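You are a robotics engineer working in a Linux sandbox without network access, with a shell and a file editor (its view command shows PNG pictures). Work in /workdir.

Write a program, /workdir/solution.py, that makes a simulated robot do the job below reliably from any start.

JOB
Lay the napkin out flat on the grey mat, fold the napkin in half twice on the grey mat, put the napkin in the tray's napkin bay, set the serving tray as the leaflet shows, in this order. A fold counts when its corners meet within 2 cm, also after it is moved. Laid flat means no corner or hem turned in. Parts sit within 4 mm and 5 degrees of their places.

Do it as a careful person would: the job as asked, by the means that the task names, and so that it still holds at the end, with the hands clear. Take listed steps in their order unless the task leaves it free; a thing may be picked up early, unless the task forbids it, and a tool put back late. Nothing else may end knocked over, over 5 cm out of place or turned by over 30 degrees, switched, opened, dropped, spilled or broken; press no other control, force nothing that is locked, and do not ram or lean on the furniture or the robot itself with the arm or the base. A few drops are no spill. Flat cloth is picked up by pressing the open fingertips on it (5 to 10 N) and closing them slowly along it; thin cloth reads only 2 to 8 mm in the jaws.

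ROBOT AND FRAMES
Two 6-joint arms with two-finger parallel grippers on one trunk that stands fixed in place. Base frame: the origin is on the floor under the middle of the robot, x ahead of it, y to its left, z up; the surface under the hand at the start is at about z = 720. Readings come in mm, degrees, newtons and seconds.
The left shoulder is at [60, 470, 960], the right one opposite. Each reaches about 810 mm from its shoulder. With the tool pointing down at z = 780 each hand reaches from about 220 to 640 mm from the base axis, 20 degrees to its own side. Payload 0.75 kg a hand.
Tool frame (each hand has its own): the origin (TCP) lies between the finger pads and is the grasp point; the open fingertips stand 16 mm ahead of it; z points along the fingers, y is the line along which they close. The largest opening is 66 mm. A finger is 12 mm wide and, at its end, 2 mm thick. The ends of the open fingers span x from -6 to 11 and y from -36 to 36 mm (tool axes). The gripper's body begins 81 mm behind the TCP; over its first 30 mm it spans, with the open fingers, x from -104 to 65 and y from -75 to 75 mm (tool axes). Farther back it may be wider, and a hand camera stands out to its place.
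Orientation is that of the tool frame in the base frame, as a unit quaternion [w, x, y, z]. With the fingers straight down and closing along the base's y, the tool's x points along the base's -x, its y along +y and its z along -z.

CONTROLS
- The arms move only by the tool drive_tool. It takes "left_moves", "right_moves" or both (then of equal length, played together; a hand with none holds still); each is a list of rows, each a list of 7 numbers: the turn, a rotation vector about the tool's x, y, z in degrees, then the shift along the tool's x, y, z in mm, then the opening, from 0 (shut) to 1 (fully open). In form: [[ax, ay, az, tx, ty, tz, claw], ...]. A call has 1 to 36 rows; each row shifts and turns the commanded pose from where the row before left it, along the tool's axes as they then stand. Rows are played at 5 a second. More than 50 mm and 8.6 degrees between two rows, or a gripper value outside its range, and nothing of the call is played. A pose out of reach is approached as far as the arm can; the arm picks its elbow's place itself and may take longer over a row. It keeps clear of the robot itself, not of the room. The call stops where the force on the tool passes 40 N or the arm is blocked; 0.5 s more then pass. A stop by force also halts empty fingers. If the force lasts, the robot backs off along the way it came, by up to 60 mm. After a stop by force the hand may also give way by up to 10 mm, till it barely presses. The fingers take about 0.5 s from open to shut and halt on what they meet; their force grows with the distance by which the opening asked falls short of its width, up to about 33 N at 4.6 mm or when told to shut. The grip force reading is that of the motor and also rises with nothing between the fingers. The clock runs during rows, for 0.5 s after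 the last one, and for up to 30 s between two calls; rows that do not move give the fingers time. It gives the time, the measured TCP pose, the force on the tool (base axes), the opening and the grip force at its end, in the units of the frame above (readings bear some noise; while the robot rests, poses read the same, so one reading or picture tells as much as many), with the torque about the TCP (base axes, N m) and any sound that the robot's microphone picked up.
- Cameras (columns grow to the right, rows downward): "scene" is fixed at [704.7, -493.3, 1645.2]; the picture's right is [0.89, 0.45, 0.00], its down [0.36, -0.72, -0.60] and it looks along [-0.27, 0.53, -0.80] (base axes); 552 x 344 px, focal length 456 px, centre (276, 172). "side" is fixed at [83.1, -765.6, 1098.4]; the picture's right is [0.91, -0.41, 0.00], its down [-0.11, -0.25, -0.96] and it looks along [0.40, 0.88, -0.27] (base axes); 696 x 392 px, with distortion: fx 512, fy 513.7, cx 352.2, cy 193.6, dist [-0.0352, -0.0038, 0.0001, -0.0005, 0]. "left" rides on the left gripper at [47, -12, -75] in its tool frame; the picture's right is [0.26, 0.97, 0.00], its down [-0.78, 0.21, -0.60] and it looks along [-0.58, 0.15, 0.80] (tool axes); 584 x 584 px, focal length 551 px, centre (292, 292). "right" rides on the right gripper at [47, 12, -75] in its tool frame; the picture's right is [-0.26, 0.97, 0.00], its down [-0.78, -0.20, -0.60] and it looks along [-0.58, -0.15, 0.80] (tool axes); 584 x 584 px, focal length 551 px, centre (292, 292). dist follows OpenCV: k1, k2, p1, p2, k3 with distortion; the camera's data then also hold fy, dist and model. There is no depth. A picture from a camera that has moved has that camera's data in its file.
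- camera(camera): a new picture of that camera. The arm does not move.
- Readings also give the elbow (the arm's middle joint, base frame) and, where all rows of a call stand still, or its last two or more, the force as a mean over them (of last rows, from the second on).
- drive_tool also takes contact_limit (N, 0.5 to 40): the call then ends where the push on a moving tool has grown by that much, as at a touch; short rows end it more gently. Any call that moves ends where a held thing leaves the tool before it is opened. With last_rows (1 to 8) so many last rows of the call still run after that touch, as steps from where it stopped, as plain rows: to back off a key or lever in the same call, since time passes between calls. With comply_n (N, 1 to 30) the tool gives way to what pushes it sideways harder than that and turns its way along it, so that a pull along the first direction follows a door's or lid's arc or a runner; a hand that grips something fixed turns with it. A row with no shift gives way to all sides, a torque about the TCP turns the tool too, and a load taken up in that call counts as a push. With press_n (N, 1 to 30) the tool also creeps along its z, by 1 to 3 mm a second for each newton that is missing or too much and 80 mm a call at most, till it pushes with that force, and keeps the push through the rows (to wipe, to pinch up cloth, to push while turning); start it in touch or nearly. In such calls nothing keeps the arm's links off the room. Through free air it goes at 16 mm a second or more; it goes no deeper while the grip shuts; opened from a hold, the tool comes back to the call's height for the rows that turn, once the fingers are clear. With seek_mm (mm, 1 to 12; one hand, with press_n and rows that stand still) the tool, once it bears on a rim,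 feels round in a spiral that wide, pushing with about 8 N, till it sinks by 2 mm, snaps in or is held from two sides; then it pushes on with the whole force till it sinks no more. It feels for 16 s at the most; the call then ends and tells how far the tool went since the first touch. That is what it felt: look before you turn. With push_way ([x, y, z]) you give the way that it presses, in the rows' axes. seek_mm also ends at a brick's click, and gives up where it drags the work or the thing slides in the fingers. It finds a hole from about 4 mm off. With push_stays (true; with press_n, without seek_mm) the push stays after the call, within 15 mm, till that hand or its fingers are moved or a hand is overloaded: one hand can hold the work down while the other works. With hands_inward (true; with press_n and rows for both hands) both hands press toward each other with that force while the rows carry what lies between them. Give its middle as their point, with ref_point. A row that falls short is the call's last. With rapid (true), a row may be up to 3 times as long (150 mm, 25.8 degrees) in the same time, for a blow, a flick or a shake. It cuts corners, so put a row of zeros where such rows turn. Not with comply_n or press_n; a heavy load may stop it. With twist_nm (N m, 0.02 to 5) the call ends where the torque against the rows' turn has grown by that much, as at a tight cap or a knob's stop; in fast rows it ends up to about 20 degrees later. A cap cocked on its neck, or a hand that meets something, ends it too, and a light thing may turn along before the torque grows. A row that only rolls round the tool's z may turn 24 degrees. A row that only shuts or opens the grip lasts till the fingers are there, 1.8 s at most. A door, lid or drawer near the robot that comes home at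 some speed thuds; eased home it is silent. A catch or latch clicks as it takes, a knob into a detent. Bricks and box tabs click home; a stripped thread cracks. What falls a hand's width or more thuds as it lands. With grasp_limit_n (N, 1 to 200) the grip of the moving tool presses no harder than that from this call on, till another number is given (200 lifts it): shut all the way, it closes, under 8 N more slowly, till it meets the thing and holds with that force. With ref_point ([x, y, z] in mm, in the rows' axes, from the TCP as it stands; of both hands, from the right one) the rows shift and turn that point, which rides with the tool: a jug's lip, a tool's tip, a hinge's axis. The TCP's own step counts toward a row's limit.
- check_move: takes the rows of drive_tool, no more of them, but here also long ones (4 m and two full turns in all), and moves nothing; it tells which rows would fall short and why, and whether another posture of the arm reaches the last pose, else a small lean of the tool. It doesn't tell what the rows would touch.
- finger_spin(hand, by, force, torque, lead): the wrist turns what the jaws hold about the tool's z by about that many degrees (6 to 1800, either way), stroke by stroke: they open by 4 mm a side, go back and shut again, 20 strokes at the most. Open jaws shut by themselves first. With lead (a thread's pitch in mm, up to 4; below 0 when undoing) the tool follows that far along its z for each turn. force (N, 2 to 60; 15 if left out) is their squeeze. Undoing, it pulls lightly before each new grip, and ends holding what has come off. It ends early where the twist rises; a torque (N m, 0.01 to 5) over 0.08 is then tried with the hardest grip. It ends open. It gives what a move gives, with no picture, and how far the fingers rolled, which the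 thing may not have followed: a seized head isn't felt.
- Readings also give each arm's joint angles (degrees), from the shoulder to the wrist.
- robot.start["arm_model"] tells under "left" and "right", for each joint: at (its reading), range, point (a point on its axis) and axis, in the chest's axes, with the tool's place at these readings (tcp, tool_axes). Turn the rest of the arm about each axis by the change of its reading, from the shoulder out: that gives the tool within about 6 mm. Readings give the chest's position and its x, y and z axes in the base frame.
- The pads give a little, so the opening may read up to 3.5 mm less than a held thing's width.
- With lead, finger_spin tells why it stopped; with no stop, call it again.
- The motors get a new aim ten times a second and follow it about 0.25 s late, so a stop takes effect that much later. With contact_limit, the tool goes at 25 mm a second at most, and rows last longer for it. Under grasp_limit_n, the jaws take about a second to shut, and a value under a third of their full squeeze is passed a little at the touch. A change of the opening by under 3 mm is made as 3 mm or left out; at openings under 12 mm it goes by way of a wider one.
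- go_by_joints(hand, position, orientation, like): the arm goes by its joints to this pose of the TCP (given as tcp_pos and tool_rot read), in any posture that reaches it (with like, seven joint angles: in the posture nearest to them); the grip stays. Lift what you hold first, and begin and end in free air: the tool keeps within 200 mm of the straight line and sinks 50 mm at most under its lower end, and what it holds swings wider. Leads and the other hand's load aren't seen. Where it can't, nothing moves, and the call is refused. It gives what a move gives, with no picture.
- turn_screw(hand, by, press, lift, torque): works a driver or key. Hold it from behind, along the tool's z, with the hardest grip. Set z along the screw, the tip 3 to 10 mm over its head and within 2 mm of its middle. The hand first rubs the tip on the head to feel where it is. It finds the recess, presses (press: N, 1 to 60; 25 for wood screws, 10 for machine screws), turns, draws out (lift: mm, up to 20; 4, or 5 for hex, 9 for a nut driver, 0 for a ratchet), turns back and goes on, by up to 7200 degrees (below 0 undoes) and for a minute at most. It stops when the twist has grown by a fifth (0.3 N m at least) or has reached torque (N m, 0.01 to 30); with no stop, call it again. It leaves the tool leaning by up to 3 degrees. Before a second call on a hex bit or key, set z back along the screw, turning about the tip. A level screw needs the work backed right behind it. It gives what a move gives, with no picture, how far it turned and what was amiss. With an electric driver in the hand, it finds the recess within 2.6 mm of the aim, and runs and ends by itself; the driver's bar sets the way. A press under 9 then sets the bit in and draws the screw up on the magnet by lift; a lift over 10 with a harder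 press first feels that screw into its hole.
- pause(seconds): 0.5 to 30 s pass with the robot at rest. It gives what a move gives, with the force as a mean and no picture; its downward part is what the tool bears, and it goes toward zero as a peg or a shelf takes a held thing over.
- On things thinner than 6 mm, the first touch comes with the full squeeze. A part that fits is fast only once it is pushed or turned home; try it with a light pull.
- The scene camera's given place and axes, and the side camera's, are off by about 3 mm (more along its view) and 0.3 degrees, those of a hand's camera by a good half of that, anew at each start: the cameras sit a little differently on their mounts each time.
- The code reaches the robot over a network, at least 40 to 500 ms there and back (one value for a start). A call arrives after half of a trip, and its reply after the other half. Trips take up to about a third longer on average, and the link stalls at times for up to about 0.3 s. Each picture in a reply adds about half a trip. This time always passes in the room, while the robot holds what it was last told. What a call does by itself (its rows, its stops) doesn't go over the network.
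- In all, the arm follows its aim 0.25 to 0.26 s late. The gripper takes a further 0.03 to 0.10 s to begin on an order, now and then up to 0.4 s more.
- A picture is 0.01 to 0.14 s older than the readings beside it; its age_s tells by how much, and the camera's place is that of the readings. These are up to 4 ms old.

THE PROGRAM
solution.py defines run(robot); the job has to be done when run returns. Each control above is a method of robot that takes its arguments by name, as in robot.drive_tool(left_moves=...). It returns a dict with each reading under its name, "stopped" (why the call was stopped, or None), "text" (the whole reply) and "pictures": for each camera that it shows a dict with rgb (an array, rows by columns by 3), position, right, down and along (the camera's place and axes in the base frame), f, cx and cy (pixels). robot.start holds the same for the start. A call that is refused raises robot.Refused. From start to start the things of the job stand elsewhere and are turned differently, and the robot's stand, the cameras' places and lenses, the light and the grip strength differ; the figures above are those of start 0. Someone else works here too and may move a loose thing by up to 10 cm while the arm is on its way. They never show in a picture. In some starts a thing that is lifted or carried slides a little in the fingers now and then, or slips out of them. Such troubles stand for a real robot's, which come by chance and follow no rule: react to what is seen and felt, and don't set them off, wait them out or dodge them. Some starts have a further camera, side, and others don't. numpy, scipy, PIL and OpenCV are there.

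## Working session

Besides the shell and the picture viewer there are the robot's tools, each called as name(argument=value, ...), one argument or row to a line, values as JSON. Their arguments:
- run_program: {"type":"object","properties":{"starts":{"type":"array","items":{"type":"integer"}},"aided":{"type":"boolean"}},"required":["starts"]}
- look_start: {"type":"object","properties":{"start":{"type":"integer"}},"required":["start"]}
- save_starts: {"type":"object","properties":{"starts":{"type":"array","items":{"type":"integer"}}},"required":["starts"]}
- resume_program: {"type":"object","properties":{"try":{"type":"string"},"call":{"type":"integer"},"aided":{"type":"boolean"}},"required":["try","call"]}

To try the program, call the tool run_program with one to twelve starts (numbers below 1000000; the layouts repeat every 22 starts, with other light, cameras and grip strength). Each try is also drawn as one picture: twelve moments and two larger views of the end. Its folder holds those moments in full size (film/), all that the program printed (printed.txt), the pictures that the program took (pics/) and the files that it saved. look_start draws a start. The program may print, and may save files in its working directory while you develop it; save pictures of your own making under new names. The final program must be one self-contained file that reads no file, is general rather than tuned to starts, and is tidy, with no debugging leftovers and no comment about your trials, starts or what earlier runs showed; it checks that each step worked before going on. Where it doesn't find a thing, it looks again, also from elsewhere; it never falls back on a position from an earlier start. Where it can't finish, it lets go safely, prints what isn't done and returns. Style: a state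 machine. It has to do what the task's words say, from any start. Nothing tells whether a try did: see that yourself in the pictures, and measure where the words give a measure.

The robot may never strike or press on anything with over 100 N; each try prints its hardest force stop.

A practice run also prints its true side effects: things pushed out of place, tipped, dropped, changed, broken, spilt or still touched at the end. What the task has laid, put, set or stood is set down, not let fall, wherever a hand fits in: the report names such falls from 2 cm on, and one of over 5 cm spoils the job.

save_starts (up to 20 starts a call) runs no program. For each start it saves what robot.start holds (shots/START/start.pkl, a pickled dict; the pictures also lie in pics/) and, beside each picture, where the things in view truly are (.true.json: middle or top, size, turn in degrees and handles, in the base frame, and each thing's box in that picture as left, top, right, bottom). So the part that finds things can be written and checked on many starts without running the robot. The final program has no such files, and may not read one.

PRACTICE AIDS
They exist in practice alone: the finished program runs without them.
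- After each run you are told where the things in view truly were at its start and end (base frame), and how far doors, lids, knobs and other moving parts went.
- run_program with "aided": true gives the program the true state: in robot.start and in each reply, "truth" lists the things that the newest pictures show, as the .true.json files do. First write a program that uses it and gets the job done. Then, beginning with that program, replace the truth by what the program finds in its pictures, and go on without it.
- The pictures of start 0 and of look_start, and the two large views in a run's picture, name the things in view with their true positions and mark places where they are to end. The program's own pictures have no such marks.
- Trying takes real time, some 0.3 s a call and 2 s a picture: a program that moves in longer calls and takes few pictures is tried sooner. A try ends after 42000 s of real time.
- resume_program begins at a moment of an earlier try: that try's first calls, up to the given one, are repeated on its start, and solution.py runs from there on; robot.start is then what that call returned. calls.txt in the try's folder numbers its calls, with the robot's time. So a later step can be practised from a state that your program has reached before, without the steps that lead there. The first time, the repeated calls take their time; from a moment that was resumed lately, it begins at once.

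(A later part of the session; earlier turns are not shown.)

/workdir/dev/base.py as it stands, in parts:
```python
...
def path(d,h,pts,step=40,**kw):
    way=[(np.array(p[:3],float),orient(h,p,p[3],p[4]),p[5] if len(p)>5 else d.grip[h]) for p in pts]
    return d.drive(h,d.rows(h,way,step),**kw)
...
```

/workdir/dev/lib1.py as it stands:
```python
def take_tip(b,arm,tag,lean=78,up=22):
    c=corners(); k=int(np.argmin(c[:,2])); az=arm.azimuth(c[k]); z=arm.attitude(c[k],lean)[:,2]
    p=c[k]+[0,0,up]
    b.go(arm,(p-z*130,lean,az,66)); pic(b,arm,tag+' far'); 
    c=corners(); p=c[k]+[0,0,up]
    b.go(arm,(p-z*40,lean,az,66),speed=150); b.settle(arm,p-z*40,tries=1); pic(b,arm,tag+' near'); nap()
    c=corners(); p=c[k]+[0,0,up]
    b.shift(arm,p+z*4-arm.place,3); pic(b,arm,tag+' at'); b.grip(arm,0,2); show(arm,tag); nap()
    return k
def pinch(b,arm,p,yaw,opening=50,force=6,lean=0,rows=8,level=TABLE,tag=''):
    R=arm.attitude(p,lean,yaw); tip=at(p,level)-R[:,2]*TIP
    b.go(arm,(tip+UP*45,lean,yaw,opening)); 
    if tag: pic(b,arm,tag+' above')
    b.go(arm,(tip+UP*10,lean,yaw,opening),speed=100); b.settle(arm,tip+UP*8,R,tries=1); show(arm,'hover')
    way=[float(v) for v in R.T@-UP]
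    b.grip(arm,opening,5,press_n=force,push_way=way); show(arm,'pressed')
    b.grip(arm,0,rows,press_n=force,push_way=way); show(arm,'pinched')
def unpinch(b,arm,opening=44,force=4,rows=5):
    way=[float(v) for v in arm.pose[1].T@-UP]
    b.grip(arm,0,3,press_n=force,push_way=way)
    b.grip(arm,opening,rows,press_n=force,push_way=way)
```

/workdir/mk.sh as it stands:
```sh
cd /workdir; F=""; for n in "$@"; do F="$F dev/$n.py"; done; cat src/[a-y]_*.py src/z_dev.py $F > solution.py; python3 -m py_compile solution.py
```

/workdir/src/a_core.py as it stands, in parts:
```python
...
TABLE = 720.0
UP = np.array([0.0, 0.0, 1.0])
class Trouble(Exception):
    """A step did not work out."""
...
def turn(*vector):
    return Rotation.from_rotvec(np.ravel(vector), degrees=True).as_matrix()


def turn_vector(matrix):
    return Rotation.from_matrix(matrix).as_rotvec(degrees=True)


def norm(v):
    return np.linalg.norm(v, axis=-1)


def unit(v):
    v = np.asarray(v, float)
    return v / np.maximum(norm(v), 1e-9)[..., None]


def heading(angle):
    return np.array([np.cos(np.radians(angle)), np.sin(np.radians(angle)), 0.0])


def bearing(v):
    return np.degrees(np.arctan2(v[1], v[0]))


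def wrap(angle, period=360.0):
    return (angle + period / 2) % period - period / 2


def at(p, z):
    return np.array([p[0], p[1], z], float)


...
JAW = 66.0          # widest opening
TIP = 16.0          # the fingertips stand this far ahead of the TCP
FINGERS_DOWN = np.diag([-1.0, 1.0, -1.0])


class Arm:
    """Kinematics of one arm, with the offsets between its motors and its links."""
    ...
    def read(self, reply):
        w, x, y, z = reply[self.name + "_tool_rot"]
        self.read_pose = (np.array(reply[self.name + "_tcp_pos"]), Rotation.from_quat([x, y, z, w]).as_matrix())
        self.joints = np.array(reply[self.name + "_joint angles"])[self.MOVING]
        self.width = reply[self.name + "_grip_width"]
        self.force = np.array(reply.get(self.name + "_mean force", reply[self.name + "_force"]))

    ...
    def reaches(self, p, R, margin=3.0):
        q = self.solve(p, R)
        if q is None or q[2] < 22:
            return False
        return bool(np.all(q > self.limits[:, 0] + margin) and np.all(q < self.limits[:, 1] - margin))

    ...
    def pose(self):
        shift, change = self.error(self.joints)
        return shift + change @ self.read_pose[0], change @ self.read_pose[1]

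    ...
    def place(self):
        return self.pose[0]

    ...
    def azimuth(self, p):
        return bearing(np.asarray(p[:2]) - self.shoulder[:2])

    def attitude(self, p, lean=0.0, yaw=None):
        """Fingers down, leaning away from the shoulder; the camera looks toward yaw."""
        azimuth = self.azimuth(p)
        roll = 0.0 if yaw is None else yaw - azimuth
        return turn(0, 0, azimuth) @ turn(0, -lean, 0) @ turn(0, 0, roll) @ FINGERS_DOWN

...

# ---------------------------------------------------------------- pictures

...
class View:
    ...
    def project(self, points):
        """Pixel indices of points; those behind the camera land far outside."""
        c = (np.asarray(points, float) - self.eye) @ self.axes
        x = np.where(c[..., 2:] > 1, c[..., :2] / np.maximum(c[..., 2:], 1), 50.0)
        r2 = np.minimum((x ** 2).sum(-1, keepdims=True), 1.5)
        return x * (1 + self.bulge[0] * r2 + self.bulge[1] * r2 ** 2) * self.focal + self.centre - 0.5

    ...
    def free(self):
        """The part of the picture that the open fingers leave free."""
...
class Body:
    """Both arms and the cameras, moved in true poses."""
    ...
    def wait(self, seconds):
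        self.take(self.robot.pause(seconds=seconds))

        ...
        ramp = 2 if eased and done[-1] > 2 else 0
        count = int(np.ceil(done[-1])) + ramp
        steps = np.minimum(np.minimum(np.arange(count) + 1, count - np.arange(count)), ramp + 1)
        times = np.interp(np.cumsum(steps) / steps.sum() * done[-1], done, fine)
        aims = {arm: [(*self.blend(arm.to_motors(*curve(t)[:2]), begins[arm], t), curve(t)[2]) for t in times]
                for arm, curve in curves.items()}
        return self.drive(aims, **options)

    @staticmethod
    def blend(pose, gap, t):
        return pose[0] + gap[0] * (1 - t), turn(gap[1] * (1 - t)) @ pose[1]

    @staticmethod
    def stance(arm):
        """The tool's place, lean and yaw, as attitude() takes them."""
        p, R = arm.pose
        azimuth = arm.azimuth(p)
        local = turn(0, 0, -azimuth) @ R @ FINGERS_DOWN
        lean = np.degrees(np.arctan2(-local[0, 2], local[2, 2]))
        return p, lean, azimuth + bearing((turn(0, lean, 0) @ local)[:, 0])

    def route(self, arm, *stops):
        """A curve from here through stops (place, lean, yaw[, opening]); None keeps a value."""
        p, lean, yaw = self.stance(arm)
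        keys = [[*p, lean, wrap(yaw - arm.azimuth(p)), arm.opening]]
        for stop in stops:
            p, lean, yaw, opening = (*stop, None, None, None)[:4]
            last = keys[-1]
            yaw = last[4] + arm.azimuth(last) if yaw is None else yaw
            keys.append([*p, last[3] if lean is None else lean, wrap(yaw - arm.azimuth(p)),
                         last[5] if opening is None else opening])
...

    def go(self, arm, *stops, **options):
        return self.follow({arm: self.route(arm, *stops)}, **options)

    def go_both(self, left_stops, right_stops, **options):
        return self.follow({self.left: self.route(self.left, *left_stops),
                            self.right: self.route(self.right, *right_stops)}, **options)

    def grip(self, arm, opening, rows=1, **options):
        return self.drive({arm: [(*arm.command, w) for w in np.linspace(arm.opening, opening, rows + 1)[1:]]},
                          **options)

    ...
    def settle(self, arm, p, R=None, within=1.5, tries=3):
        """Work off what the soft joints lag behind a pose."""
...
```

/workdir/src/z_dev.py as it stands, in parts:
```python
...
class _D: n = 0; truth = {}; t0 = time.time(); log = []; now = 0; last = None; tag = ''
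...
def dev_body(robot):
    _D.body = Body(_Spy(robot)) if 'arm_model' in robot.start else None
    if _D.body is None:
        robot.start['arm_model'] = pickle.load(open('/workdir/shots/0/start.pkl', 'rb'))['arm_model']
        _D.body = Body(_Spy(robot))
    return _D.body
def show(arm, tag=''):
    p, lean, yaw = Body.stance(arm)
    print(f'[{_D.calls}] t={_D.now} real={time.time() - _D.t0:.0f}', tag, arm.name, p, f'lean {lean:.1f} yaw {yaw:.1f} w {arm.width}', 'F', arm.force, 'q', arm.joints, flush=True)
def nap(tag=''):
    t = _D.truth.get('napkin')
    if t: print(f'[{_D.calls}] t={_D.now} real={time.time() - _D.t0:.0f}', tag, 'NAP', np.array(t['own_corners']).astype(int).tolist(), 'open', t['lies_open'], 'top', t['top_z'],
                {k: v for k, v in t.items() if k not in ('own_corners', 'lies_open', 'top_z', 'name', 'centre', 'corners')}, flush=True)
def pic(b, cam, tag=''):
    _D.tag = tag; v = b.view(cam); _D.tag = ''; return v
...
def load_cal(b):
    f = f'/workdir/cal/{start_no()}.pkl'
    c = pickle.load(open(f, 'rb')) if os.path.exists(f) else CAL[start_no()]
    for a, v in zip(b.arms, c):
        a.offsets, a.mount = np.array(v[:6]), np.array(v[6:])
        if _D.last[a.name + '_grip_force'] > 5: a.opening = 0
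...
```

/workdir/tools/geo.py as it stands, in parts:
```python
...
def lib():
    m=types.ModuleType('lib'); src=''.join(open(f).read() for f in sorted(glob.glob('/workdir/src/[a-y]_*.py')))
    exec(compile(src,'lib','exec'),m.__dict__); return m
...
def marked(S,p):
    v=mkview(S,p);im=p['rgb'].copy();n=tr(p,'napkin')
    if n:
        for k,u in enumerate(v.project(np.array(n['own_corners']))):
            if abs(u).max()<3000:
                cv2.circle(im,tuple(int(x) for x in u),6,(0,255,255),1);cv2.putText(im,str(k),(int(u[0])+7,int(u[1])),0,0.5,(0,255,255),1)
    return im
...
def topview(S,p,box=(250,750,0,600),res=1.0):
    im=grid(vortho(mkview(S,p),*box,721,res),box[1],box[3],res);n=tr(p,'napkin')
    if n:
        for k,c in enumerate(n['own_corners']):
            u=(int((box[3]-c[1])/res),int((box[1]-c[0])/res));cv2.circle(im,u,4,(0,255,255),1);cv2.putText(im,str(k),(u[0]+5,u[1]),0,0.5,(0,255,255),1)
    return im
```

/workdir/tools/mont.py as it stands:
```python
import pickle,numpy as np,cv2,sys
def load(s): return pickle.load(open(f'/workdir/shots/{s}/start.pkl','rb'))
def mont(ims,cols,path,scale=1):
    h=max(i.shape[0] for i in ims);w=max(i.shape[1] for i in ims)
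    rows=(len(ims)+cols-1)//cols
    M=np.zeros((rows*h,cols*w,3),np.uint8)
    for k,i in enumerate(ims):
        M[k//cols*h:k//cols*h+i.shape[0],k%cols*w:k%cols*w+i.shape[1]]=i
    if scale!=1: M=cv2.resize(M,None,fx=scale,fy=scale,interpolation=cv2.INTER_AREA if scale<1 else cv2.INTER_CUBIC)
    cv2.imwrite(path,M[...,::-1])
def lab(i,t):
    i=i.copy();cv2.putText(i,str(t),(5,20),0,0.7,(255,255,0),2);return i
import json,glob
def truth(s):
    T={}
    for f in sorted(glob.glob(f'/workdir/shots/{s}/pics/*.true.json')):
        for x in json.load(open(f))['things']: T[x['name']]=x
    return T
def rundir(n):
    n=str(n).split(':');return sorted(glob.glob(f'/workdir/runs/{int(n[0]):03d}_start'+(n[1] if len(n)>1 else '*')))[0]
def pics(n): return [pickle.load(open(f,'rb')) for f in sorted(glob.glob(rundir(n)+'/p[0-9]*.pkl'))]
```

View /workdir/view/m.png

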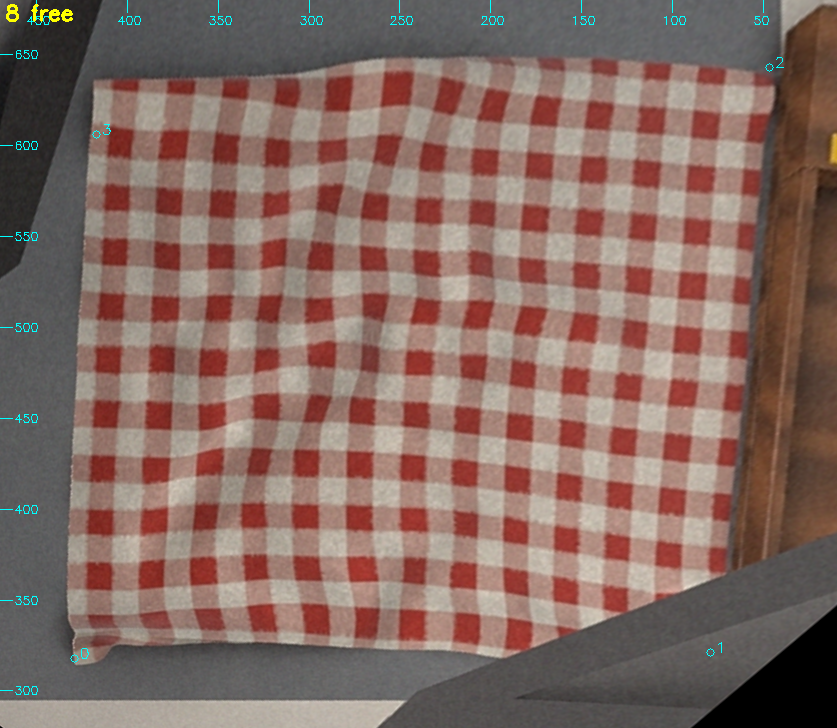

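```bash
cd /workdir; cat >> dev/lib1.py <<'E'
def variant():
    n=0
    while True:
        try: os.mkdir(f'/workdir/var/{n}'); print('VARIANT',n); return n
        except FileExistsError: n+=1
def survey(b,tag,p=(300,420,1130),yaw=-50):
    L=b.left; b.go(L,(L.place+UP*60,None,None),(p,-12,yaw,66),speed=230); pic(b,L,tag); nap(tag)
E
cat > dev/e12.py <<'E'
def run(robot):
    b=dev_body(robot); L,R=b.arms; load_cal(b); n=variant()
    yaw,inside,h=[(0,28,150),(-90,12,150),(0,28,55)][n]
    p=np.array([480,424.-inside,720])
    pinch(b,L,p,yaw,opening=44,force=6,rows=6); p=L.place; q=np.array([488,60.+inside,745]); m=at((p+q)/2,736+h)
    b.go(L,(at(p*0.7+q*0.3,736+min(h,95)),0,yaw),(m,0,yaw),speed=120); pic(b,'side','mid'); nap()
    b.go(L,(at(p*0.3+q*0.7,736+min(h,95)),0,yaw),(q,0,yaw),speed=120); pic(b,'side','end'); nap()
    b.grip(L,44,2); survey(b,'folded')
E
rm -rf var; mkdir var; sh mk.sh lib1 e12
```

```text
(no output)
```

resume_program(
  try="018_start3",
  call=64,
  aided=true,
)

```text
start 3: the program ran to its end; ended at 124 s after 12 calls; force stops 0; side effects: none; picture: runs/019_start3/film.png
truly, at the start (base frame, mm): napkin middle [459.0, -83.0, 747.0], its own corners [[380.0, 24.0, 727.0], [396.0, -148.0, 727.0], [452.0, -93.0, 797.0], [559.0, 3.0, 727.0]], 21% lying open; grey mat top [568.0, 320.0, 720.0], turned -90.0 degrees; tray's napkin bay top [449.0, -75.0, 726.0], turned -96.0 degrees; serving tray middle [489.0, -79.0, 730.0], turned -96.0 degrees; oil cruet middle [654.0, -321.0, 767.0], turned 137.0 degrees; yellow stopper middle [579.0, -370.0, 733.0], turned 22.0 degrees; salt pot middle [600.0, -454.0, 743.0], turned -26.0 degrees; blue lid middle [311.0, -444.0, 732.0], turned -86.0 degrees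; oregano pot middle [478.0, -413.0, 743.0], turned -38.0 degrees; green lid middle [394.0, -305.0, 732.0], turned 136.0 degrees; pepper pot middle [315.0, -332.0, 743.0], turned -85.0 degrees; black lid middle [547.0, -304.0, 732.0], turned 19.0 degrees; olive oil tin middle [362.0, -575.0, 740.0], turned 0.0 degrees; caper jar middle [493.0, -575.0, 753.0], turned -90.0 degrees; sea salt box middle [583.0, -570.0, 740.0], turned -86.0 degrees
truly, at the end (base frame, mm): napkin middle [479.0, 167.0, 725.0], its own corners [[477.0, 260.0, 721.0], [325.0, 74.0, 721.0], [646.0, 41.0, 721.0], [483.0, 251.0, 721.0]], 46% lying open; grey mat top [568.0, 320.0, 720.0], turned -90.0 degrees; tray's napkin bay top [449.0, -75.0, 726.0], turned -96.0 degrees; serving tray middle [489.0, -79.0, 730.0], turned -96.0 degrees; oil cruet middle [654.0, -321.0, 767.0], turned 137.0 degrees; yellow stopper middle [579.0, -370.0, 733.0], turned 22.0 degrees; salt pot middle [600.0, -454.0, 743.0], turned -26.0 degrees; blue lid middle [311.0, -444.0, 732.0], turned -86.0 degrees; oregano pot middle [478.0, -413.0, 743.0], turned -38.0 degrees; green lid middle [394.0, -305.0, 732.0], turned 136.0 degrees; pepper pot middle [315.0, -332.0, 743.0], turned -85.0 degrees; black lid middle [547.0, -304.0, 732.0], turned 19.0 degrees
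VARIANT 0
[3] t=101.5 real=3 hover left [480.2 396.7 744.1] lean -0.1 yaw 0.3 w 43.3 F [-2.6  0.3  2.5] q [ 10.   36.6 100.9  -0.4  42.4  10.4]
[4] t=103.2 real=6 pressed left [481.  396.1 736.3] lean 0.1 yaw 0.5 w 43.3 F [-4.8  1.1  7.7] q [ 10.1  37.6 100.9  -0.5  41.1  10.7]
[5] t=110.7 real=26 pinched left [483.1 396.4 736.4] lean 0.5 yaw 0.4 w 1.8 F [-4.6  1.6  8.9] q [ 10.   37.7 100.7  -0.5  40.8  10.5]
[7] t=113.6 real=33  NAP [[477, 311, 721], [322, 82, 721], [641, 53, 721], [483, 311, 721]] open 0.56 top 867.0 {}
[9] t=116.8 real=43  NAP [[479, 251, 730], [325, 74, 721], [648, 40, 721], [486, 245, 721]] open 0.45 top 775.0 {}
[12] t=123.1 real=58 folded NAP [[477, 260, 721], [325, 74, 721], [646, 41, 721], [483, 251, 721]] open 0.46 top 768.0 {}
```

resume_program(
  try="018_start3",
  call=64,
  aided=true,
)

```text
start 3: the program ran to its end; ended at 126 s after 12 calls; force stops 0; side effects: none; picture: runs/020_start3/film.png
truly, at the start (base frame, mm): napkin middle [459.0, -83.0, 747.0], its own corners [[380.0, 24.0, 727.0], [396.0, -148.0, 727.0], [452.0, -93.0, 797.0], [559.0, 3.0, 727.0]], 21% lying open; grey mat top [568.0, 320.0, 720.0], turned -90.0 degrees; tray's napkin bay top [449.0, -75.0, 726.0], turned -96.0 degrees; serving tray middle [489.0, -79.0, 730.0], turned -96.0 degrees; oil cruet middle [654.0, -321.0, 767.0], turned 137.0 degrees; yellow stopper middle [579.0, -370.0, 733.0], turned 22.0 degrees; salt pot middle [600.0, -454.0, 743.0], turned -26.0 degrees; blue lid middle [311.0, -444.0, 732.0], turned -86.0 degrees; oregano pot middle [478.0, -413.0, 743.0], turned -38.0 degrees; green lid middle [394.0, -305.0, 732.0], turned 136.0 degrees; pepper pot middle [315.0, -332.0, 743.0], turned -85.0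 degrees; black lid middle [547.0, -304.0, 732.0], turned 19.0 degrees; olive oil tin middle [362.0, -575.0, 740.0], turned 0.0 degrees; caper jar middle [493.0, -575.0, 753.0], turned -90.0 degrees; sea salt box middle [583.0, -570.0, 740.0], turned -86.0 degrees
truly, at the end (base frame, mm): napkin middle [478.0, 246.0, 723.0], its own corners [[319.0, 431.0, 721.0], [321.0, 81.0, 721.0], [641.0, 44.0, 721.0], [603.0, 413.0, 721.0]], 84% lying open; grey mat top [568.0, 320.0, 720.0], turned -90.0 degrees; tray's napkin bay top [449.0, -75.0, 726.0], turned -96.0 degrees; serving tray middle [489.0, -79.0, 730.0], turned -96.0 degrees; oil cruet middle [654.0, -321.0, 767.0], turned 137.0 degrees; yellow stopper middle [579.0, -370.0, 733.0], turned 22.0 degrees; salt pot middle [600.0, -454.0, 743.0], turned -26.0 degrees; blue lid middle [311.0, -444.0, 732.0], turned -86.0 degrees; oregano pot middle [478.0, -413.0, 743.0], turned -38.0 degrees; green lid middle [394.0, -305.0, 732.0], turned 136.0 degrees; pepper pot middle [315.0, -332.0, 743.0], turned -85.0 degrees; black lid middle [547.0, -304.0, 732.0], turned 19.0 degrees
VARIANT 1
[3] t=101.5 real=3 hover left [482.7 412.2 744.5] lean 0.7 yaw -89.8 w 43.3 F [2.  0.  2.7] q [  7.9  36.2 101.7  -0.6  41.2 -81.7]
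[4] t=103.2 real=6 pressed left [482.6 412.4 736.6] lean 0.8 yaw -90.0 w 43.8 F [-0.4  0.4  7.5] q [  7.9  37.2 101.8  -0.6  39.9 -81.8]
[5] t=112.7 real=26 pinched left [482.6 411.8 736.5] lean 0.6 yaw -90.1 w 0.0 F [-3.4  0.8  8.8] q [  8.   37.3 101.6  -0.4  40.2 -82.1]
[7] t=115.8 real=32  NAP [[320, 431, 721], [321, 81, 721], [642, 46, 721], [603, 414, 721]] open 0.84 top 749.0 {}
[9] t=119.2 real=35  NAP [[320, 431, 721], [321, 81, 721], [643, 45, 721], [603, 414, 721]] open 0.84 top 749.0 {}
[12] t=125.3 real=46 folded NAP [[319, 431, 721], [321, 81, 721], [641, 44, 721], [603, 413, 721]] open 0.84 top 749.0 {}
```

resume_program(
  try="018_start3",
  call=64,
  aided=true,
)

```text
start 3: the program ran to its end; ended at 119 s after 12 calls; force stops 0; side effects: none; picture: runs/021_start3/film.png
truly, at the start (base frame, mm): napkin middle [459.0, -83.0, 747.0], its own corners [[380.0, 24.0, 727.0], [396.0, -148.0, 727.0], [452.0, -93.0, 797.0], [559.0, 3.0, 727.0]], 21% lying open; grey mat top [568.0, 320.0, 720.0], turned -90.0 degrees; tray's napkin bay top [449.0, -75.0, 726.0], turned -96.0 degrees; serving tray middle [489.0, -79.0, 730.0], turned -96.0 degrees; oil cruet middle [654.0, -321.0, 767.0], turned 137.0 degrees; yellow stopper middle [579.0, -370.0, 733.0], turned 22.0 degrees; salt pot middle [600.0, -454.0, 743.0], turned -26.0 degrees; blue lid middle [311.0, -444.0, 732.0], turned -86.0 degrees; oregano pot middle [478.0, -413.0, 743.0], turned -38.0 degrees; green lid middle [394.0, -305.0, 732.0], turned 136.0 degrees; pepper pot middle [315.0, -332.0, 743.0], turned -85.0 degrees; black lid middle [547.0, -304.0, 732.0], turned 19.0 degrees; olive oil tin middle [362.0, -575.0, 740.0], turned 0.0 degrees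; caper jar middle [493.0, -575.0, 753.0], turned -90.0 degrees; sea salt box middle [583.0, -570.0, 740.0], turned -86.0 degrees
truly, at the end (base frame, mm): napkin middle [481.0, 166.0, 726.0], its own corners [[498.0, 260.0, 721.0], [323.0, 75.0, 721.0], [644.0, 41.0, 721.0], [504.0, 255.0, 721.0]], 46% lying open; grey mat top [568.0, 320.0, 720.0], turned -90.0 degrees; tray's napkin bay top [449.0, -75.0, 726.0], turned -96.0 degrees; serving tray middle [489.0, -79.0, 730.0], turned -96.0 degrees; oil cruet middle [654.0, -321.0, 767.0], turned 137.0 degrees; yellow stopper middle [579.0, -370.0, 733.0], turned 22.0 degrees; salt pot middle [600.0, -454.0, 743.0], turned -26.0 degrees; blue lid middle [311.0, -444.0, 732.0], turned -86.0 degrees; oregano pot middle [478.0, -413.0, 743.0], turned -38.0 degrees; green lid middle [394.0, -305.0, 732.0], turned 136.0 degrees; pepper pot middle [315.0, -332.0, 743.0], turned -85.0 degrees; black lid middle [547.0, -304.0, 732.0], turned 19.0 degrees
VARIANT 2
[3] t=101.5 real=4 hover left [482.6 396.5 744.9] lean 0.4 yaw 0.2 w 43.3 F [2.  0.  2.4] q [ 10.   36.5 100.8  -0.4  42.1  10.3]
[4] t=103.2 real=7 pressed left [483.2 396.5 736.4] lean 0.7 yaw 0.1 w 43.3 F [-1.   0.4  6.6] q [ 10.   37.6 100.9  -0.4  40.5  10.2]
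[5] t=106.5 real=17 pinched left [484.2 395.5 736.5] lean 0.8 yaw -0.3 w 1.8 F [-1.2  0.9  9.1] q [ 10.1  37.8 100.6  -0.6  40.6  10. ]
[7] t=109.2 real=26  NAP [[440, 398, 721], [321, 80, 721], [643, 52, 721], [544, 384, 721]] open 0.66 top 784.0 {}
[9] t=112.0 real=35  NAP [[497, 255, 723], [323, 75, 721], [644, 41, 721], [502, 251, 721]] open 0.45 top 761.0 {}
[12] t=118.3 real=47 folded NAP [[498, 260, 721], [323, 75, 721], [644, 41, 721], [504, 255, 721]] open 0.46 top 759.0 {}
```

```bash
cd /workdir; python3 - <<'E'
import sys;sys.path.insert(0,'tools')
from geo import *
S=lib();ims=[]
for r in (19,21):
    P=pics(r)
    ims+= [cv2.resize(marked(S,P[0])[30:200,200:480],None,fx=1.8,fy=1.8),topview(S,P[2],(280,680,10,470),1.1)]
mont(ims,2,'view/m.png')
E
```

```text
(no output)
```

View /workdir/view/m.png

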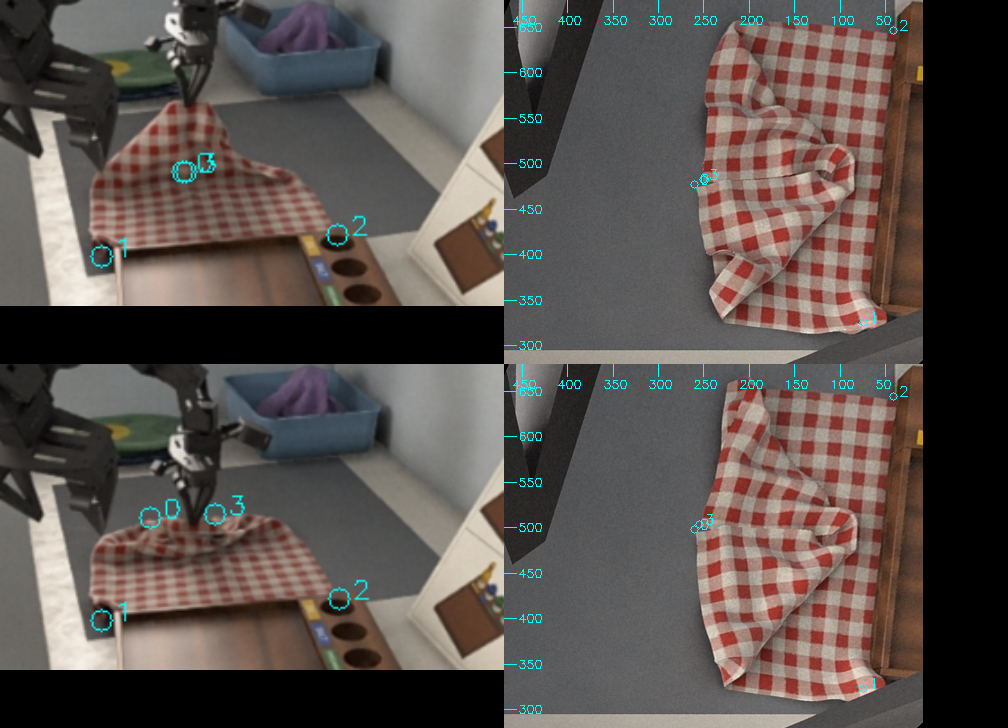

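```bash
cd /workdir; python3 - <<'E'
import sys;sys.path.insert(0,'tools')
from geo import *
ims=[]
def red(rgb):
    f=cv2.GaussianBlur(rgb.astype(np.float32),(0,0),1.0);r,g,b=f[...,0],f[...,1],f[...,2]
    return ((r-g)-1.3*np.abs(g-b))/(r+g+b+30)
for s in [0,5,9,14,22,27,33,38]:
    st=load(s);p=st['pictures']['right' if s%2 else 'left']['rgb']
    m=red(p);o=np.zeros_like(p);o[m>0.02]=(90,90,90);o[m>0.045]=(0,200,0);o[m>0.15]=(255,0,0)
    ims+=[p,o]
P=pics(14)
for i in (4,9):
    p=P[i]['rgb'];m=red(p);o=np.zeros_like(p);o[m>0.02]=(90,90,90);o[m>0.045]=(0,200,0);o[m>0.15]=(255,0,0)
    ims+=[p,o]
mont(ims,6,'view/m.png',0.4)
E
```

```text
(no output)
```

View /workdir/view/m.png

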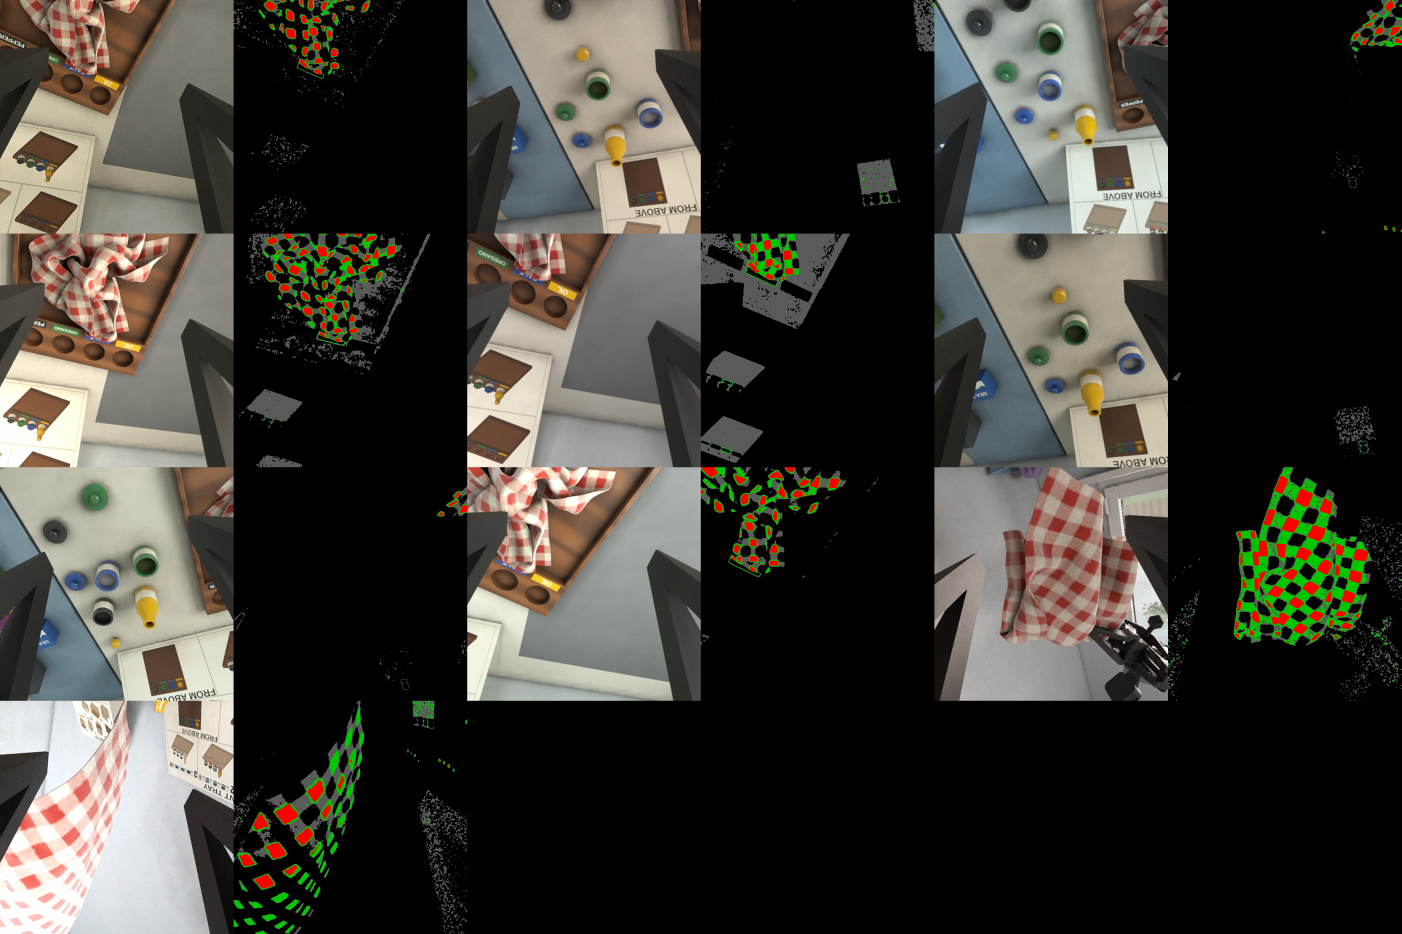

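```bash
cd /workdir; python3 - <<'E'
s=open('src/a_core.py').read()
i=s.index('    def attitude(self, p, lean=0.0'); j=s.index('# ---------------------------------------------------------------- pictures')
s=s[:i]+'''    def attitude(self, p, lean=0.0, roll=0.0, side=0.0):
        """Fingers down, rolled about themselves, then leaning away from the shoulder and to its left."""
        return turn(0, 0, self.azimuth(p)) @ turn(side, -lean, 0) @ turn(0, 0, roll) @ FINGERS_DOWN

    def stance(self, p, R):
        """The lean, roll and side that attitude() takes for this pose."""
        local = turn(0, 0, -self.azimuth(p)) @ R
        swing = turn_between(-UP, local[:, 2])
        side, back, _ = turn_vector(swing)
        return -back, bearing((swing.T @ local @ FINGERS_DOWN)[:, 0]), side

    def nearest_attitude(self, p, lean, roll, side=0.0):
        """The attitude, with its lean changed as little as the arm's reach demands."""
        for change in sorted(range(-70, 71), key=abs):
            R = self.attitude(p, lean + change, roll, side)
            if self.reaches(p, R, 1.0):
                return R
        raise Trouble(f"the {self.name} hand cannot reach {np.round(p)}")

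    def aim(self, p, lean=0.0, yaw=None, opening=None):
        """A stop for Body.go(); with the fingers down the camera looks toward yaw and they close across it."""
        p = np.asarray(p, float)
        roll = 0.0 if yaw is None else np.clip(wrap(yaw - self.azimuth(p)), -ROLL, ROLL)
        return p, self.nearest_attitude(p, lean, roll), opening

    def sighting(self, eye, target, yaw=None):
        """A stop that puts the hand's camera at eye, looking at target; None if it is out of reach."""
        mirror = np.array([1, 1 if self.name == "left" else -1, 1])
        way = unit(np.asarray(target, float) - eye)
        yaw = bearing(way) if yaw is None else yaw
        tilt = np.degrees(np.arctan2(way @ heading(yaw), -way[2]))
        R = turn(0, 0, yaw) @ turn(0, 36 - tilt, 0) @ FINGERS_DOWN
        R = turn_between(R @ (CAMERA_SIGHT * mirror), way) @ R
        p = eye - R @ (CAMERA_PLACE * mirror)
        return (p, R, JAW) if self.reaches(p, R) else None


'''+s[j:]
s=s.replace('''def norm(v):''','''def turn_between(a, b):
    axis = np.cross(a, b)
    return turn(unit(axis) * np.degrees(np.arctan2(norm(axis), np.dot(a, b))))


def norm(v):''')
s=s.replace('''FINGERS_DOWN = np.diag([-1.0, 1.0, -1.0])
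''','''ROLL = 168.0        # the wrist rolls this far either way
FINGERS_DOWN = np.diag([-1.0, 1.0, -1.0])
CAMERA_PLACE, CAMERA_SIGHT = np.array([47.0, -12.0, -75.0]), np.array([-0.58, 0.15, 0.80])
''')
i=s.index('    @staticmethod\n    def stance(arm)'); j=s.index('    def go(self')
s=s[:i]+'''    @staticmethod
    def route(arm, *stops):
        """A curve from here, in straight lines, through stops (place, axes, opening); None keeps a value."""
        keys = [[*arm.place, *arm.stance(*arm.pose), arm.opening]]
        for p, R, opening in stops:
            keys.append([*p, *(keys[-1][3:6] if R is None else arm.stance(p, R)),
                         keys[-1][6] if opening is None else opening])
        keys = np.array(keys, float)

        def curve(t):
            k = np.array([np.interp(t * len(stops), np.arange(len(keys)), column) for column in keys.T])
            return k[:3], arm.nearest_attitude(k[:3], *k[3:6]), k[6]
        return curve

'''+s[j:]
s=s.replace("def turn_between(a, b):\n    axis = np.cross(a, b)\n    return turn(unit(axis) * np.degrees(np.arctan2(norm(axis), np.dot(a, b))))\n\n\ndef norm","def turn_between(a, b):\n    axis = np.cross(a, b)\n    return turn(unit(axis) * np.degrees(np.arctan2(norm(axis), np.dot(a, b))))\n\n\ndef norm")
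open('src/a_core.py','w').write(s)
z=open('src/z_dev.py').read()
z=z.replace("    p, lean, yaw = Body.stance(arm)\n","    p = arm.place; lean, yaw, side = arm.stance(*arm.pose); yaw += arm.azimuth(p)\n").replace("lean {lean:.1f} yaw","lean {lean:.1f} side {side:.1f} yaw")
z=z.replace("'F', arm.force, 'q', arm.joints, flush","'F', arm.force, flush")
open('src/z_dev.py','w').write(z)
E
cat > src/c_cloth_sight.py <<'E'


# ------------------------------------------------------- seeing the napkin

def disc(size):
    size = max(int(size), 1) | 1
    return cv2.getStructuringElement(cv2.MORPH_ELLIPSE, (size, size))


def balanced(view):
    """The picture, smoothed a little and rid of its colour cast."""
    rgb = cv2.GaussianBlur(view.rgb.astype(np.float32), (0, 0), 0.9)
    pixels = rgb[view.free() > 0][::7]
    pixels = pixels[(pixels.max(1) < 245) & (pixels.min(1) > 45) & (pixels.min(1) > 0.72 * pixels.max(1))]
    cast = np.median(pixels / pixels.mean(1, keepdims=True), 0) if len(pixels) > 500 else 1.0
    return rgb / np.float32(cast)


def redness(rgb):
    r, g, b = np.moveaxis(rgb, -1, 0)
    return (r - g - 1.2 * np.abs(g - b)) / (r + g + b + 40)


def checks(red):
    """The red checks of the napkin and the pink ones that adjoin them."""
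    pink = cv2.morphologyEx((red > 0.028).astype(np.uint8), cv2.MORPH_OPEN, disc(3))
    strong = cv2.morphologyEx((red > 0.085).astype(np.uint8), cv2.MORPH_OPEN, disc(3))
    _, labels = cv2.connectedComponents(pink)
    return np.isin(labels, np.unique(labels[(strong > 0) & (pink > 0)])).astype(np.uint8)


def outline_in(view, distance):
    """Where a picture shows the napkin (1), something else (0) or nothing that can be told (-1)."""
    per_mm = view.focal[0] / distance
    mask = cv2.morphologyEx(checks(redness(balanced(view))), cv2.MORPH_CLOSE, disc(24 * per_mm))
    mask = cv2.dilate(mask, disc(6 * per_mm)).astype(np.int8)
    mask[view.free() == 0] = -1
    return mask


def sample(image, pixels, outside):
    u = np.round(pixels).astype(int)
    inside = (u >= 0).all(-1) & (u < image.shape[1::-1]).all(-1)
    return np.where(inside, image[np.where(inside, u[..., 1], 0), np.where(inside, u[..., 0], 0)], outside)


class Hanging:
    """The lower end of the hanging napkin, carved out by its outlines in several views."""

    def __init__(self, views, grip):
        self.views = views
        self.masks = [outline_in(view, norm(view.eye[:2] - grip[:2])) for view in views]
        span = np.arange(-170, 171, 4.0)
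        grid = np.stack(np.meshgrid(grip[0] + span, grip[1] + span, np.arange(max(grip[2] - 600, TABLE + 40), grip[2] - 80, 4.0),
                                    indexing="ij"), -1)
        votes = np.array([sample(mask, view.project(grid), -1) for view, mask in zip(views, self.masks)])
        labels, count = ndimage.label((votes != 0).all(0) & ((votes > 0).sum(0) >= 2), np.ones((3, 3, 3)))
        if not count:
            raise Trouble("the napkin is not seen hanging from the hand")
        sizes = np.bincount(labels.ravel())[1:]
        self.points = grid[np.isin(labels, 1 + np.flatnonzero(sizes > 0.05 * sizes.max()))]
        lowest = self.points[self.points[:, 2] < self.points[:, 2].min() + 3]
        self.tip = lowest[np.argmin(norm(lowest - np.median(lowest, 0)))] + 2 * UP
        self.sure = all(sample(mask, view.project(self.tip - 12 * UP), -1) >= 0 for view, mask in zip(views, self.masks))

    def section(self, height):
        """The middle of the napkin that far above its tip, and the way from there to one of its hems."""
        middle = self.tip
        for level in np.linspace(0, height, int(height / 6) + 1)[1:]:
            middle = at(middle, self.tip[2] + level)
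            acrosses, middles, halves = [], [], []
            steps = np.arange(-level * 1.5 - 15, level * 1.5 + 15)
            for view, mask in zip(self.views, self.masks):
                across = unit(np.cross(UP, middle - view.eye))
                runs, count = ndimage.label(sample(mask, view.project(middle + steps[:, None] * across), -1) > 0)
                if count:
                    run = steps[runs == runs[runs > 0][np.argmin(np.abs(steps[runs > 0]))]]
                    acrosses.append(across[:2])
                    middles.append(run.mean())
                    halves.append(max(np.ptp(run) / 2 - 3, 0))
            if len(acrosses) < 2:
                raise Trouble("the napkin's tip is not seen clearly")
            middle = middle + at(np.linalg.lstsq(acrosses, middles, rcond=None)[0], 0)
        ways = np.array([heading(a) for a in range(0, 180, 3)])
        shares = np.abs(ways[:, :2] @ np.transpose(acrosses))
        lengths = np.minimum(shares @ halves / (shares ** 2).sum(1), 1.1 * height)
        best = np.argmin(norm(shares * lengths[:, None] - halves))
        return middle, ways[best] * lengths[best]
E
cat > dev/lib1.py <<'E'
def variant():
    n=0
    while True:
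        try: os.mkdir(f'/workdir/var/{n}'); print('VARIANT',n); return n
        except FileExistsError: n+=1
def pinch(b,arm,p,yaw,opening=50,force=6,lean=0,rows=6,level=TABLE,tag=''):
    R=arm.aim(at(p,level+TIP),lean,yaw)[1]; tip=at(p,level)-R[:,2]*TIP
    b.go(arm,(tip+UP*50,R,opening)); 
    if tag: pic(b,arm,tag+' above')
    b.go(arm,(tip+UP*10,R,opening),speed=100); b.settle(arm,tip+UP*8,R,tries=1)
    way=[float(v) for v in R.T@-UP]
    b.grip(arm,opening,4,press_n=force,push_way=way)
    b.grip(arm,0,rows,press_n=force,push_way=way); show(arm,'pinched')
def unpinch(b,arm,opening=44,force=4,rows=5):
    way=[float(v) for v in arm.pose[1].T@-UP]
    b.grip(arm,0,3,press_n=force,push_way=way)
    b.grip(arm,opening,rows,press_n=force,push_way=way)
def survey(b,tag,c=(480,250)):
    L=b.left; c=at(c,720)
    for back in (60,100,140,180,220):
        s=L.sighting(c+UP*520-heading(L.azimuth(c))*back,c-heading(L.azimuth(c))*40,L.azimuth(c))
        if s: break
    b.go(L,(L.place+UP*70,None,None),s,speed=230); v=pic(b,L,tag); nap(tag); return v
def look_hang(b,arm,grip,z,tag,dist=340):
    target=at(grip,z); base=bearing(target-arm.shoulder)
    stops=[(a,arm.sighting(target-heading(base+a)*dist,target)) for a in range(-80,81,5)]
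    stops=[(a,s) for a,s in stops if s and s[0][0]>170 and s[0][0]<560]
    a0,a1=stops[0][0],stops[-1][0]; mid=np.clip(0,a0+40,a1-40) if a1-a0>80 else (a0+a1)/2
    V=[]
    for a in (mid-40,mid,mid+40):
        k=min(stops,key=lambda s:abs(s[0]-a)); b.go(arm,k[1],speed=240); V.append(pic(b,arm,f'{tag} {k[0]}'))
    return Hanging(V,grip)
def take_from_below(b,R,h):
    m,_=h.section(15); Rr=R.aim(m,155)[1]; z=Rr[:,2]; p=m-z*8
    b.go(R,(p-z*70-UP*10,Rr,66)); b.go(R,(p-z*10,Rr,66),speed=120); b.settle(R,p,tries=1); pic(b,R,'below'); b.grip(R,0,2); show(R,'A')
def take_hem(b,L,h,height=60):
    m,e=h.section(height); print('section',m,e)
    best=None
    for s in (1,-1):
        for off in range(-40,41,10):
            for lean in (80,70,60):
                way=bearing(-s*e)+off; Rr=turn(0,0,way)@turn(0,-lean,0)@FINGERS_DOWN; p=m+s*e+heading(way)*5
                if L.reaches(p,Rr) and L.reaches(p-Rr[:,2]*80,Rr):
                    cost=abs(off)+0.5*(80-lean)+0.6*max(0,abs(wrap(way-L.azimuth(p)))-30)
                    if best is None or cost<best[0]: best=(cost,p,Rr,off,lean,way)
    _,p,Rr,*r=best; print('hem',p,r); z=Rr[:,2]
    b.go(L,(p-z*80,Rr,66)); pic(b,L,'hem near'); b.go(L,(p-z*10,Rr,66),speed=120); b.settle(L,p,tries=1); pic(b,L,'hem at'); b.grip(L,0,2); show(L,'P')
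E
cat > dev/e13.py <<'E'
def run(robot):
    b=dev_body(robot); L,R=b.arms; load_cal(b)
    pic(b,'scene'); nap(); t=_D.truth['napkin']
    p=np.array([*t['centre'][:2],772.])
    Rr=L.aim(p-UP*10,5)[1]; z=Rr[:,2]
    b.go_both([(p-z*90,Rr,66)],[R.aim((260,-300,1050),50,None,66)])
    b.go(L,(p,Rr,66),speed=120); b.grip(L,0,2); show(L,'heap')
    H=np.array([320,130,1400.])
    b.go(L,L.aim(p+UP*220,40),L.aim(H,80),speed=200); 
    h=look_hang(b,R,L.place,H[2]-300,'A'); nap(); print('tip',h.tip,h.sure,h.section(15))
    if h.tip[2]<1070:
        b.go(L,L.aim(H+UP*min(170,1090-h.tip[2]),90)); h=look_hang(b,R,L.place,1110,'A2'); nap(); print('tip',h.tip,h.sure,h.section(15))
    take_from_below(b,R,h); nap()
    n=L.place[2]-R.place[2]; G=np.array([320,90,1360.])
    b.go_both([L.aim(R.place+[0,n*0.65,n*0.4],60),L.aim(G+[0,n*0.6,-n*0.55],50)],[R.aim(R.place+[0,-20,40],110),R.aim(G,75)],speed=200)
    b.grip(L,66,1); b.go(L,L.aim(L.place+[-30,100,-60],50)); b.wait(1)
    h=look_hang(b,L,R.place,G[2]-480,'P'); nap(); print('tip',h.tip,h.sure,h.section(15))
    take_hem(b,L,h); nap()
    chord=norm(L.place-R.place); print('chord',chord)
    b.go_both([L.aim((400,420,1020),40,-90),L.aim((560,545,1060),0,-90)],[R.aim((360,80,1250),70),R.aim((500,75,1060),60)],speed=170); b.wait(0.5)
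    pic(b,'scene','stretch'); nap(); show(L); show(R)
E
sh mk.sh lib1 e13; python3 - <<'E'
import sys;sys.path.insert(0,'/workdir/tools')
from geo import *
S=lib(); st=load(0)
L,R=S.Arm('left',st),S.Arm('right',st)
for arm,t in ((R,(320,130,1100)),(L,(320,90,880))):
    t=np.array(t,float);base=S.bearing(t-arm.shoulder)
    print([(a,np.round(s[0]).tolist()) for a in range(-80,81,20) for s in [arm.sighting(t-S.heading(base+a)*340,t)] if s])
for z in (1000,1040,1080,1120,1180):
    p=np.array([320,130,z],float);print(z,R.stance(*R.aim(p,155)[:2]))
for z in (1400,1500,1570):
    p=np.array([320,130,z],float);print(z,L.stance(*L.aim(p,80)[:2]))
print(R.stance(*R.aim((320,90,1360),75)[:2]))
E
```

```text
[(-40, [95.0, 19.0, 1094.0]), (-20, [147.0, -51.0, 1094.0]), (0, [219.0, -100.0, 1094.0]), (20, [304.0, -120.0, 1094.0]), (40, [390.0, -111.0, 1094.0])]
[(-80, [498.0, 267.0, 874.0]), (-60, [427.0, 317.0, 874.0]), (-40, [343.0, 340.0, 874.0]), (-20, [256.0, 333.0, 874.0]), (20, [115.0, 235.0, 874.0]), (40, [78.0, 156.0, 874.0]), (60, [70.0, 69.0, 874.0]), (80, [92.0, -15.0, 874.0])]
1000 (np.float64(146.0), np.float64(2.3578967127077537e-15), np.float64(1.8355711355805687e-16))
1040 (np.float64(152.0), np.float64(-2.2879496332829193e-15), np.float64(-2.041590944735587e-15))
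1080 (np.float64(155.0), np.float64(2.4019816069046074e-15), np.float64(4.717742461865612e-15))
1120 (np.float64(155.0), np.float64(2.4019816069046074e-15), np.float64(4.717742461865612e-15))
1180 (np.float64(155.0), np.float64(2.4019816069046074e-15), np.float64(4.717742461865612e-15))
1400 (np.float64(80.00000000000001), np.float64(-1.7054372499297948e-15), np.float64(-3.166141728287309e-15))
1500 (np.float64(85.0), np.float64(1.3675938086026768e-15), np.float64(2.068892934131293e-15))
1570 (np.float64(105.99999999999999), np.float64(4.065823037092028e-15), np.float64(6.337429276400571e-15))
(np.float64(81.00000000000001), np.float64(-1.1876069236073254e-15), np.float64(-1.7268642491449166e-15))
```

```bash
cd /workdir; sed -i 's/s\[0\]\[0\]>170/s[0][0]>90/' dev/lib1.py; sh mk.sh lib1 e13
```

```text
(no output)
```

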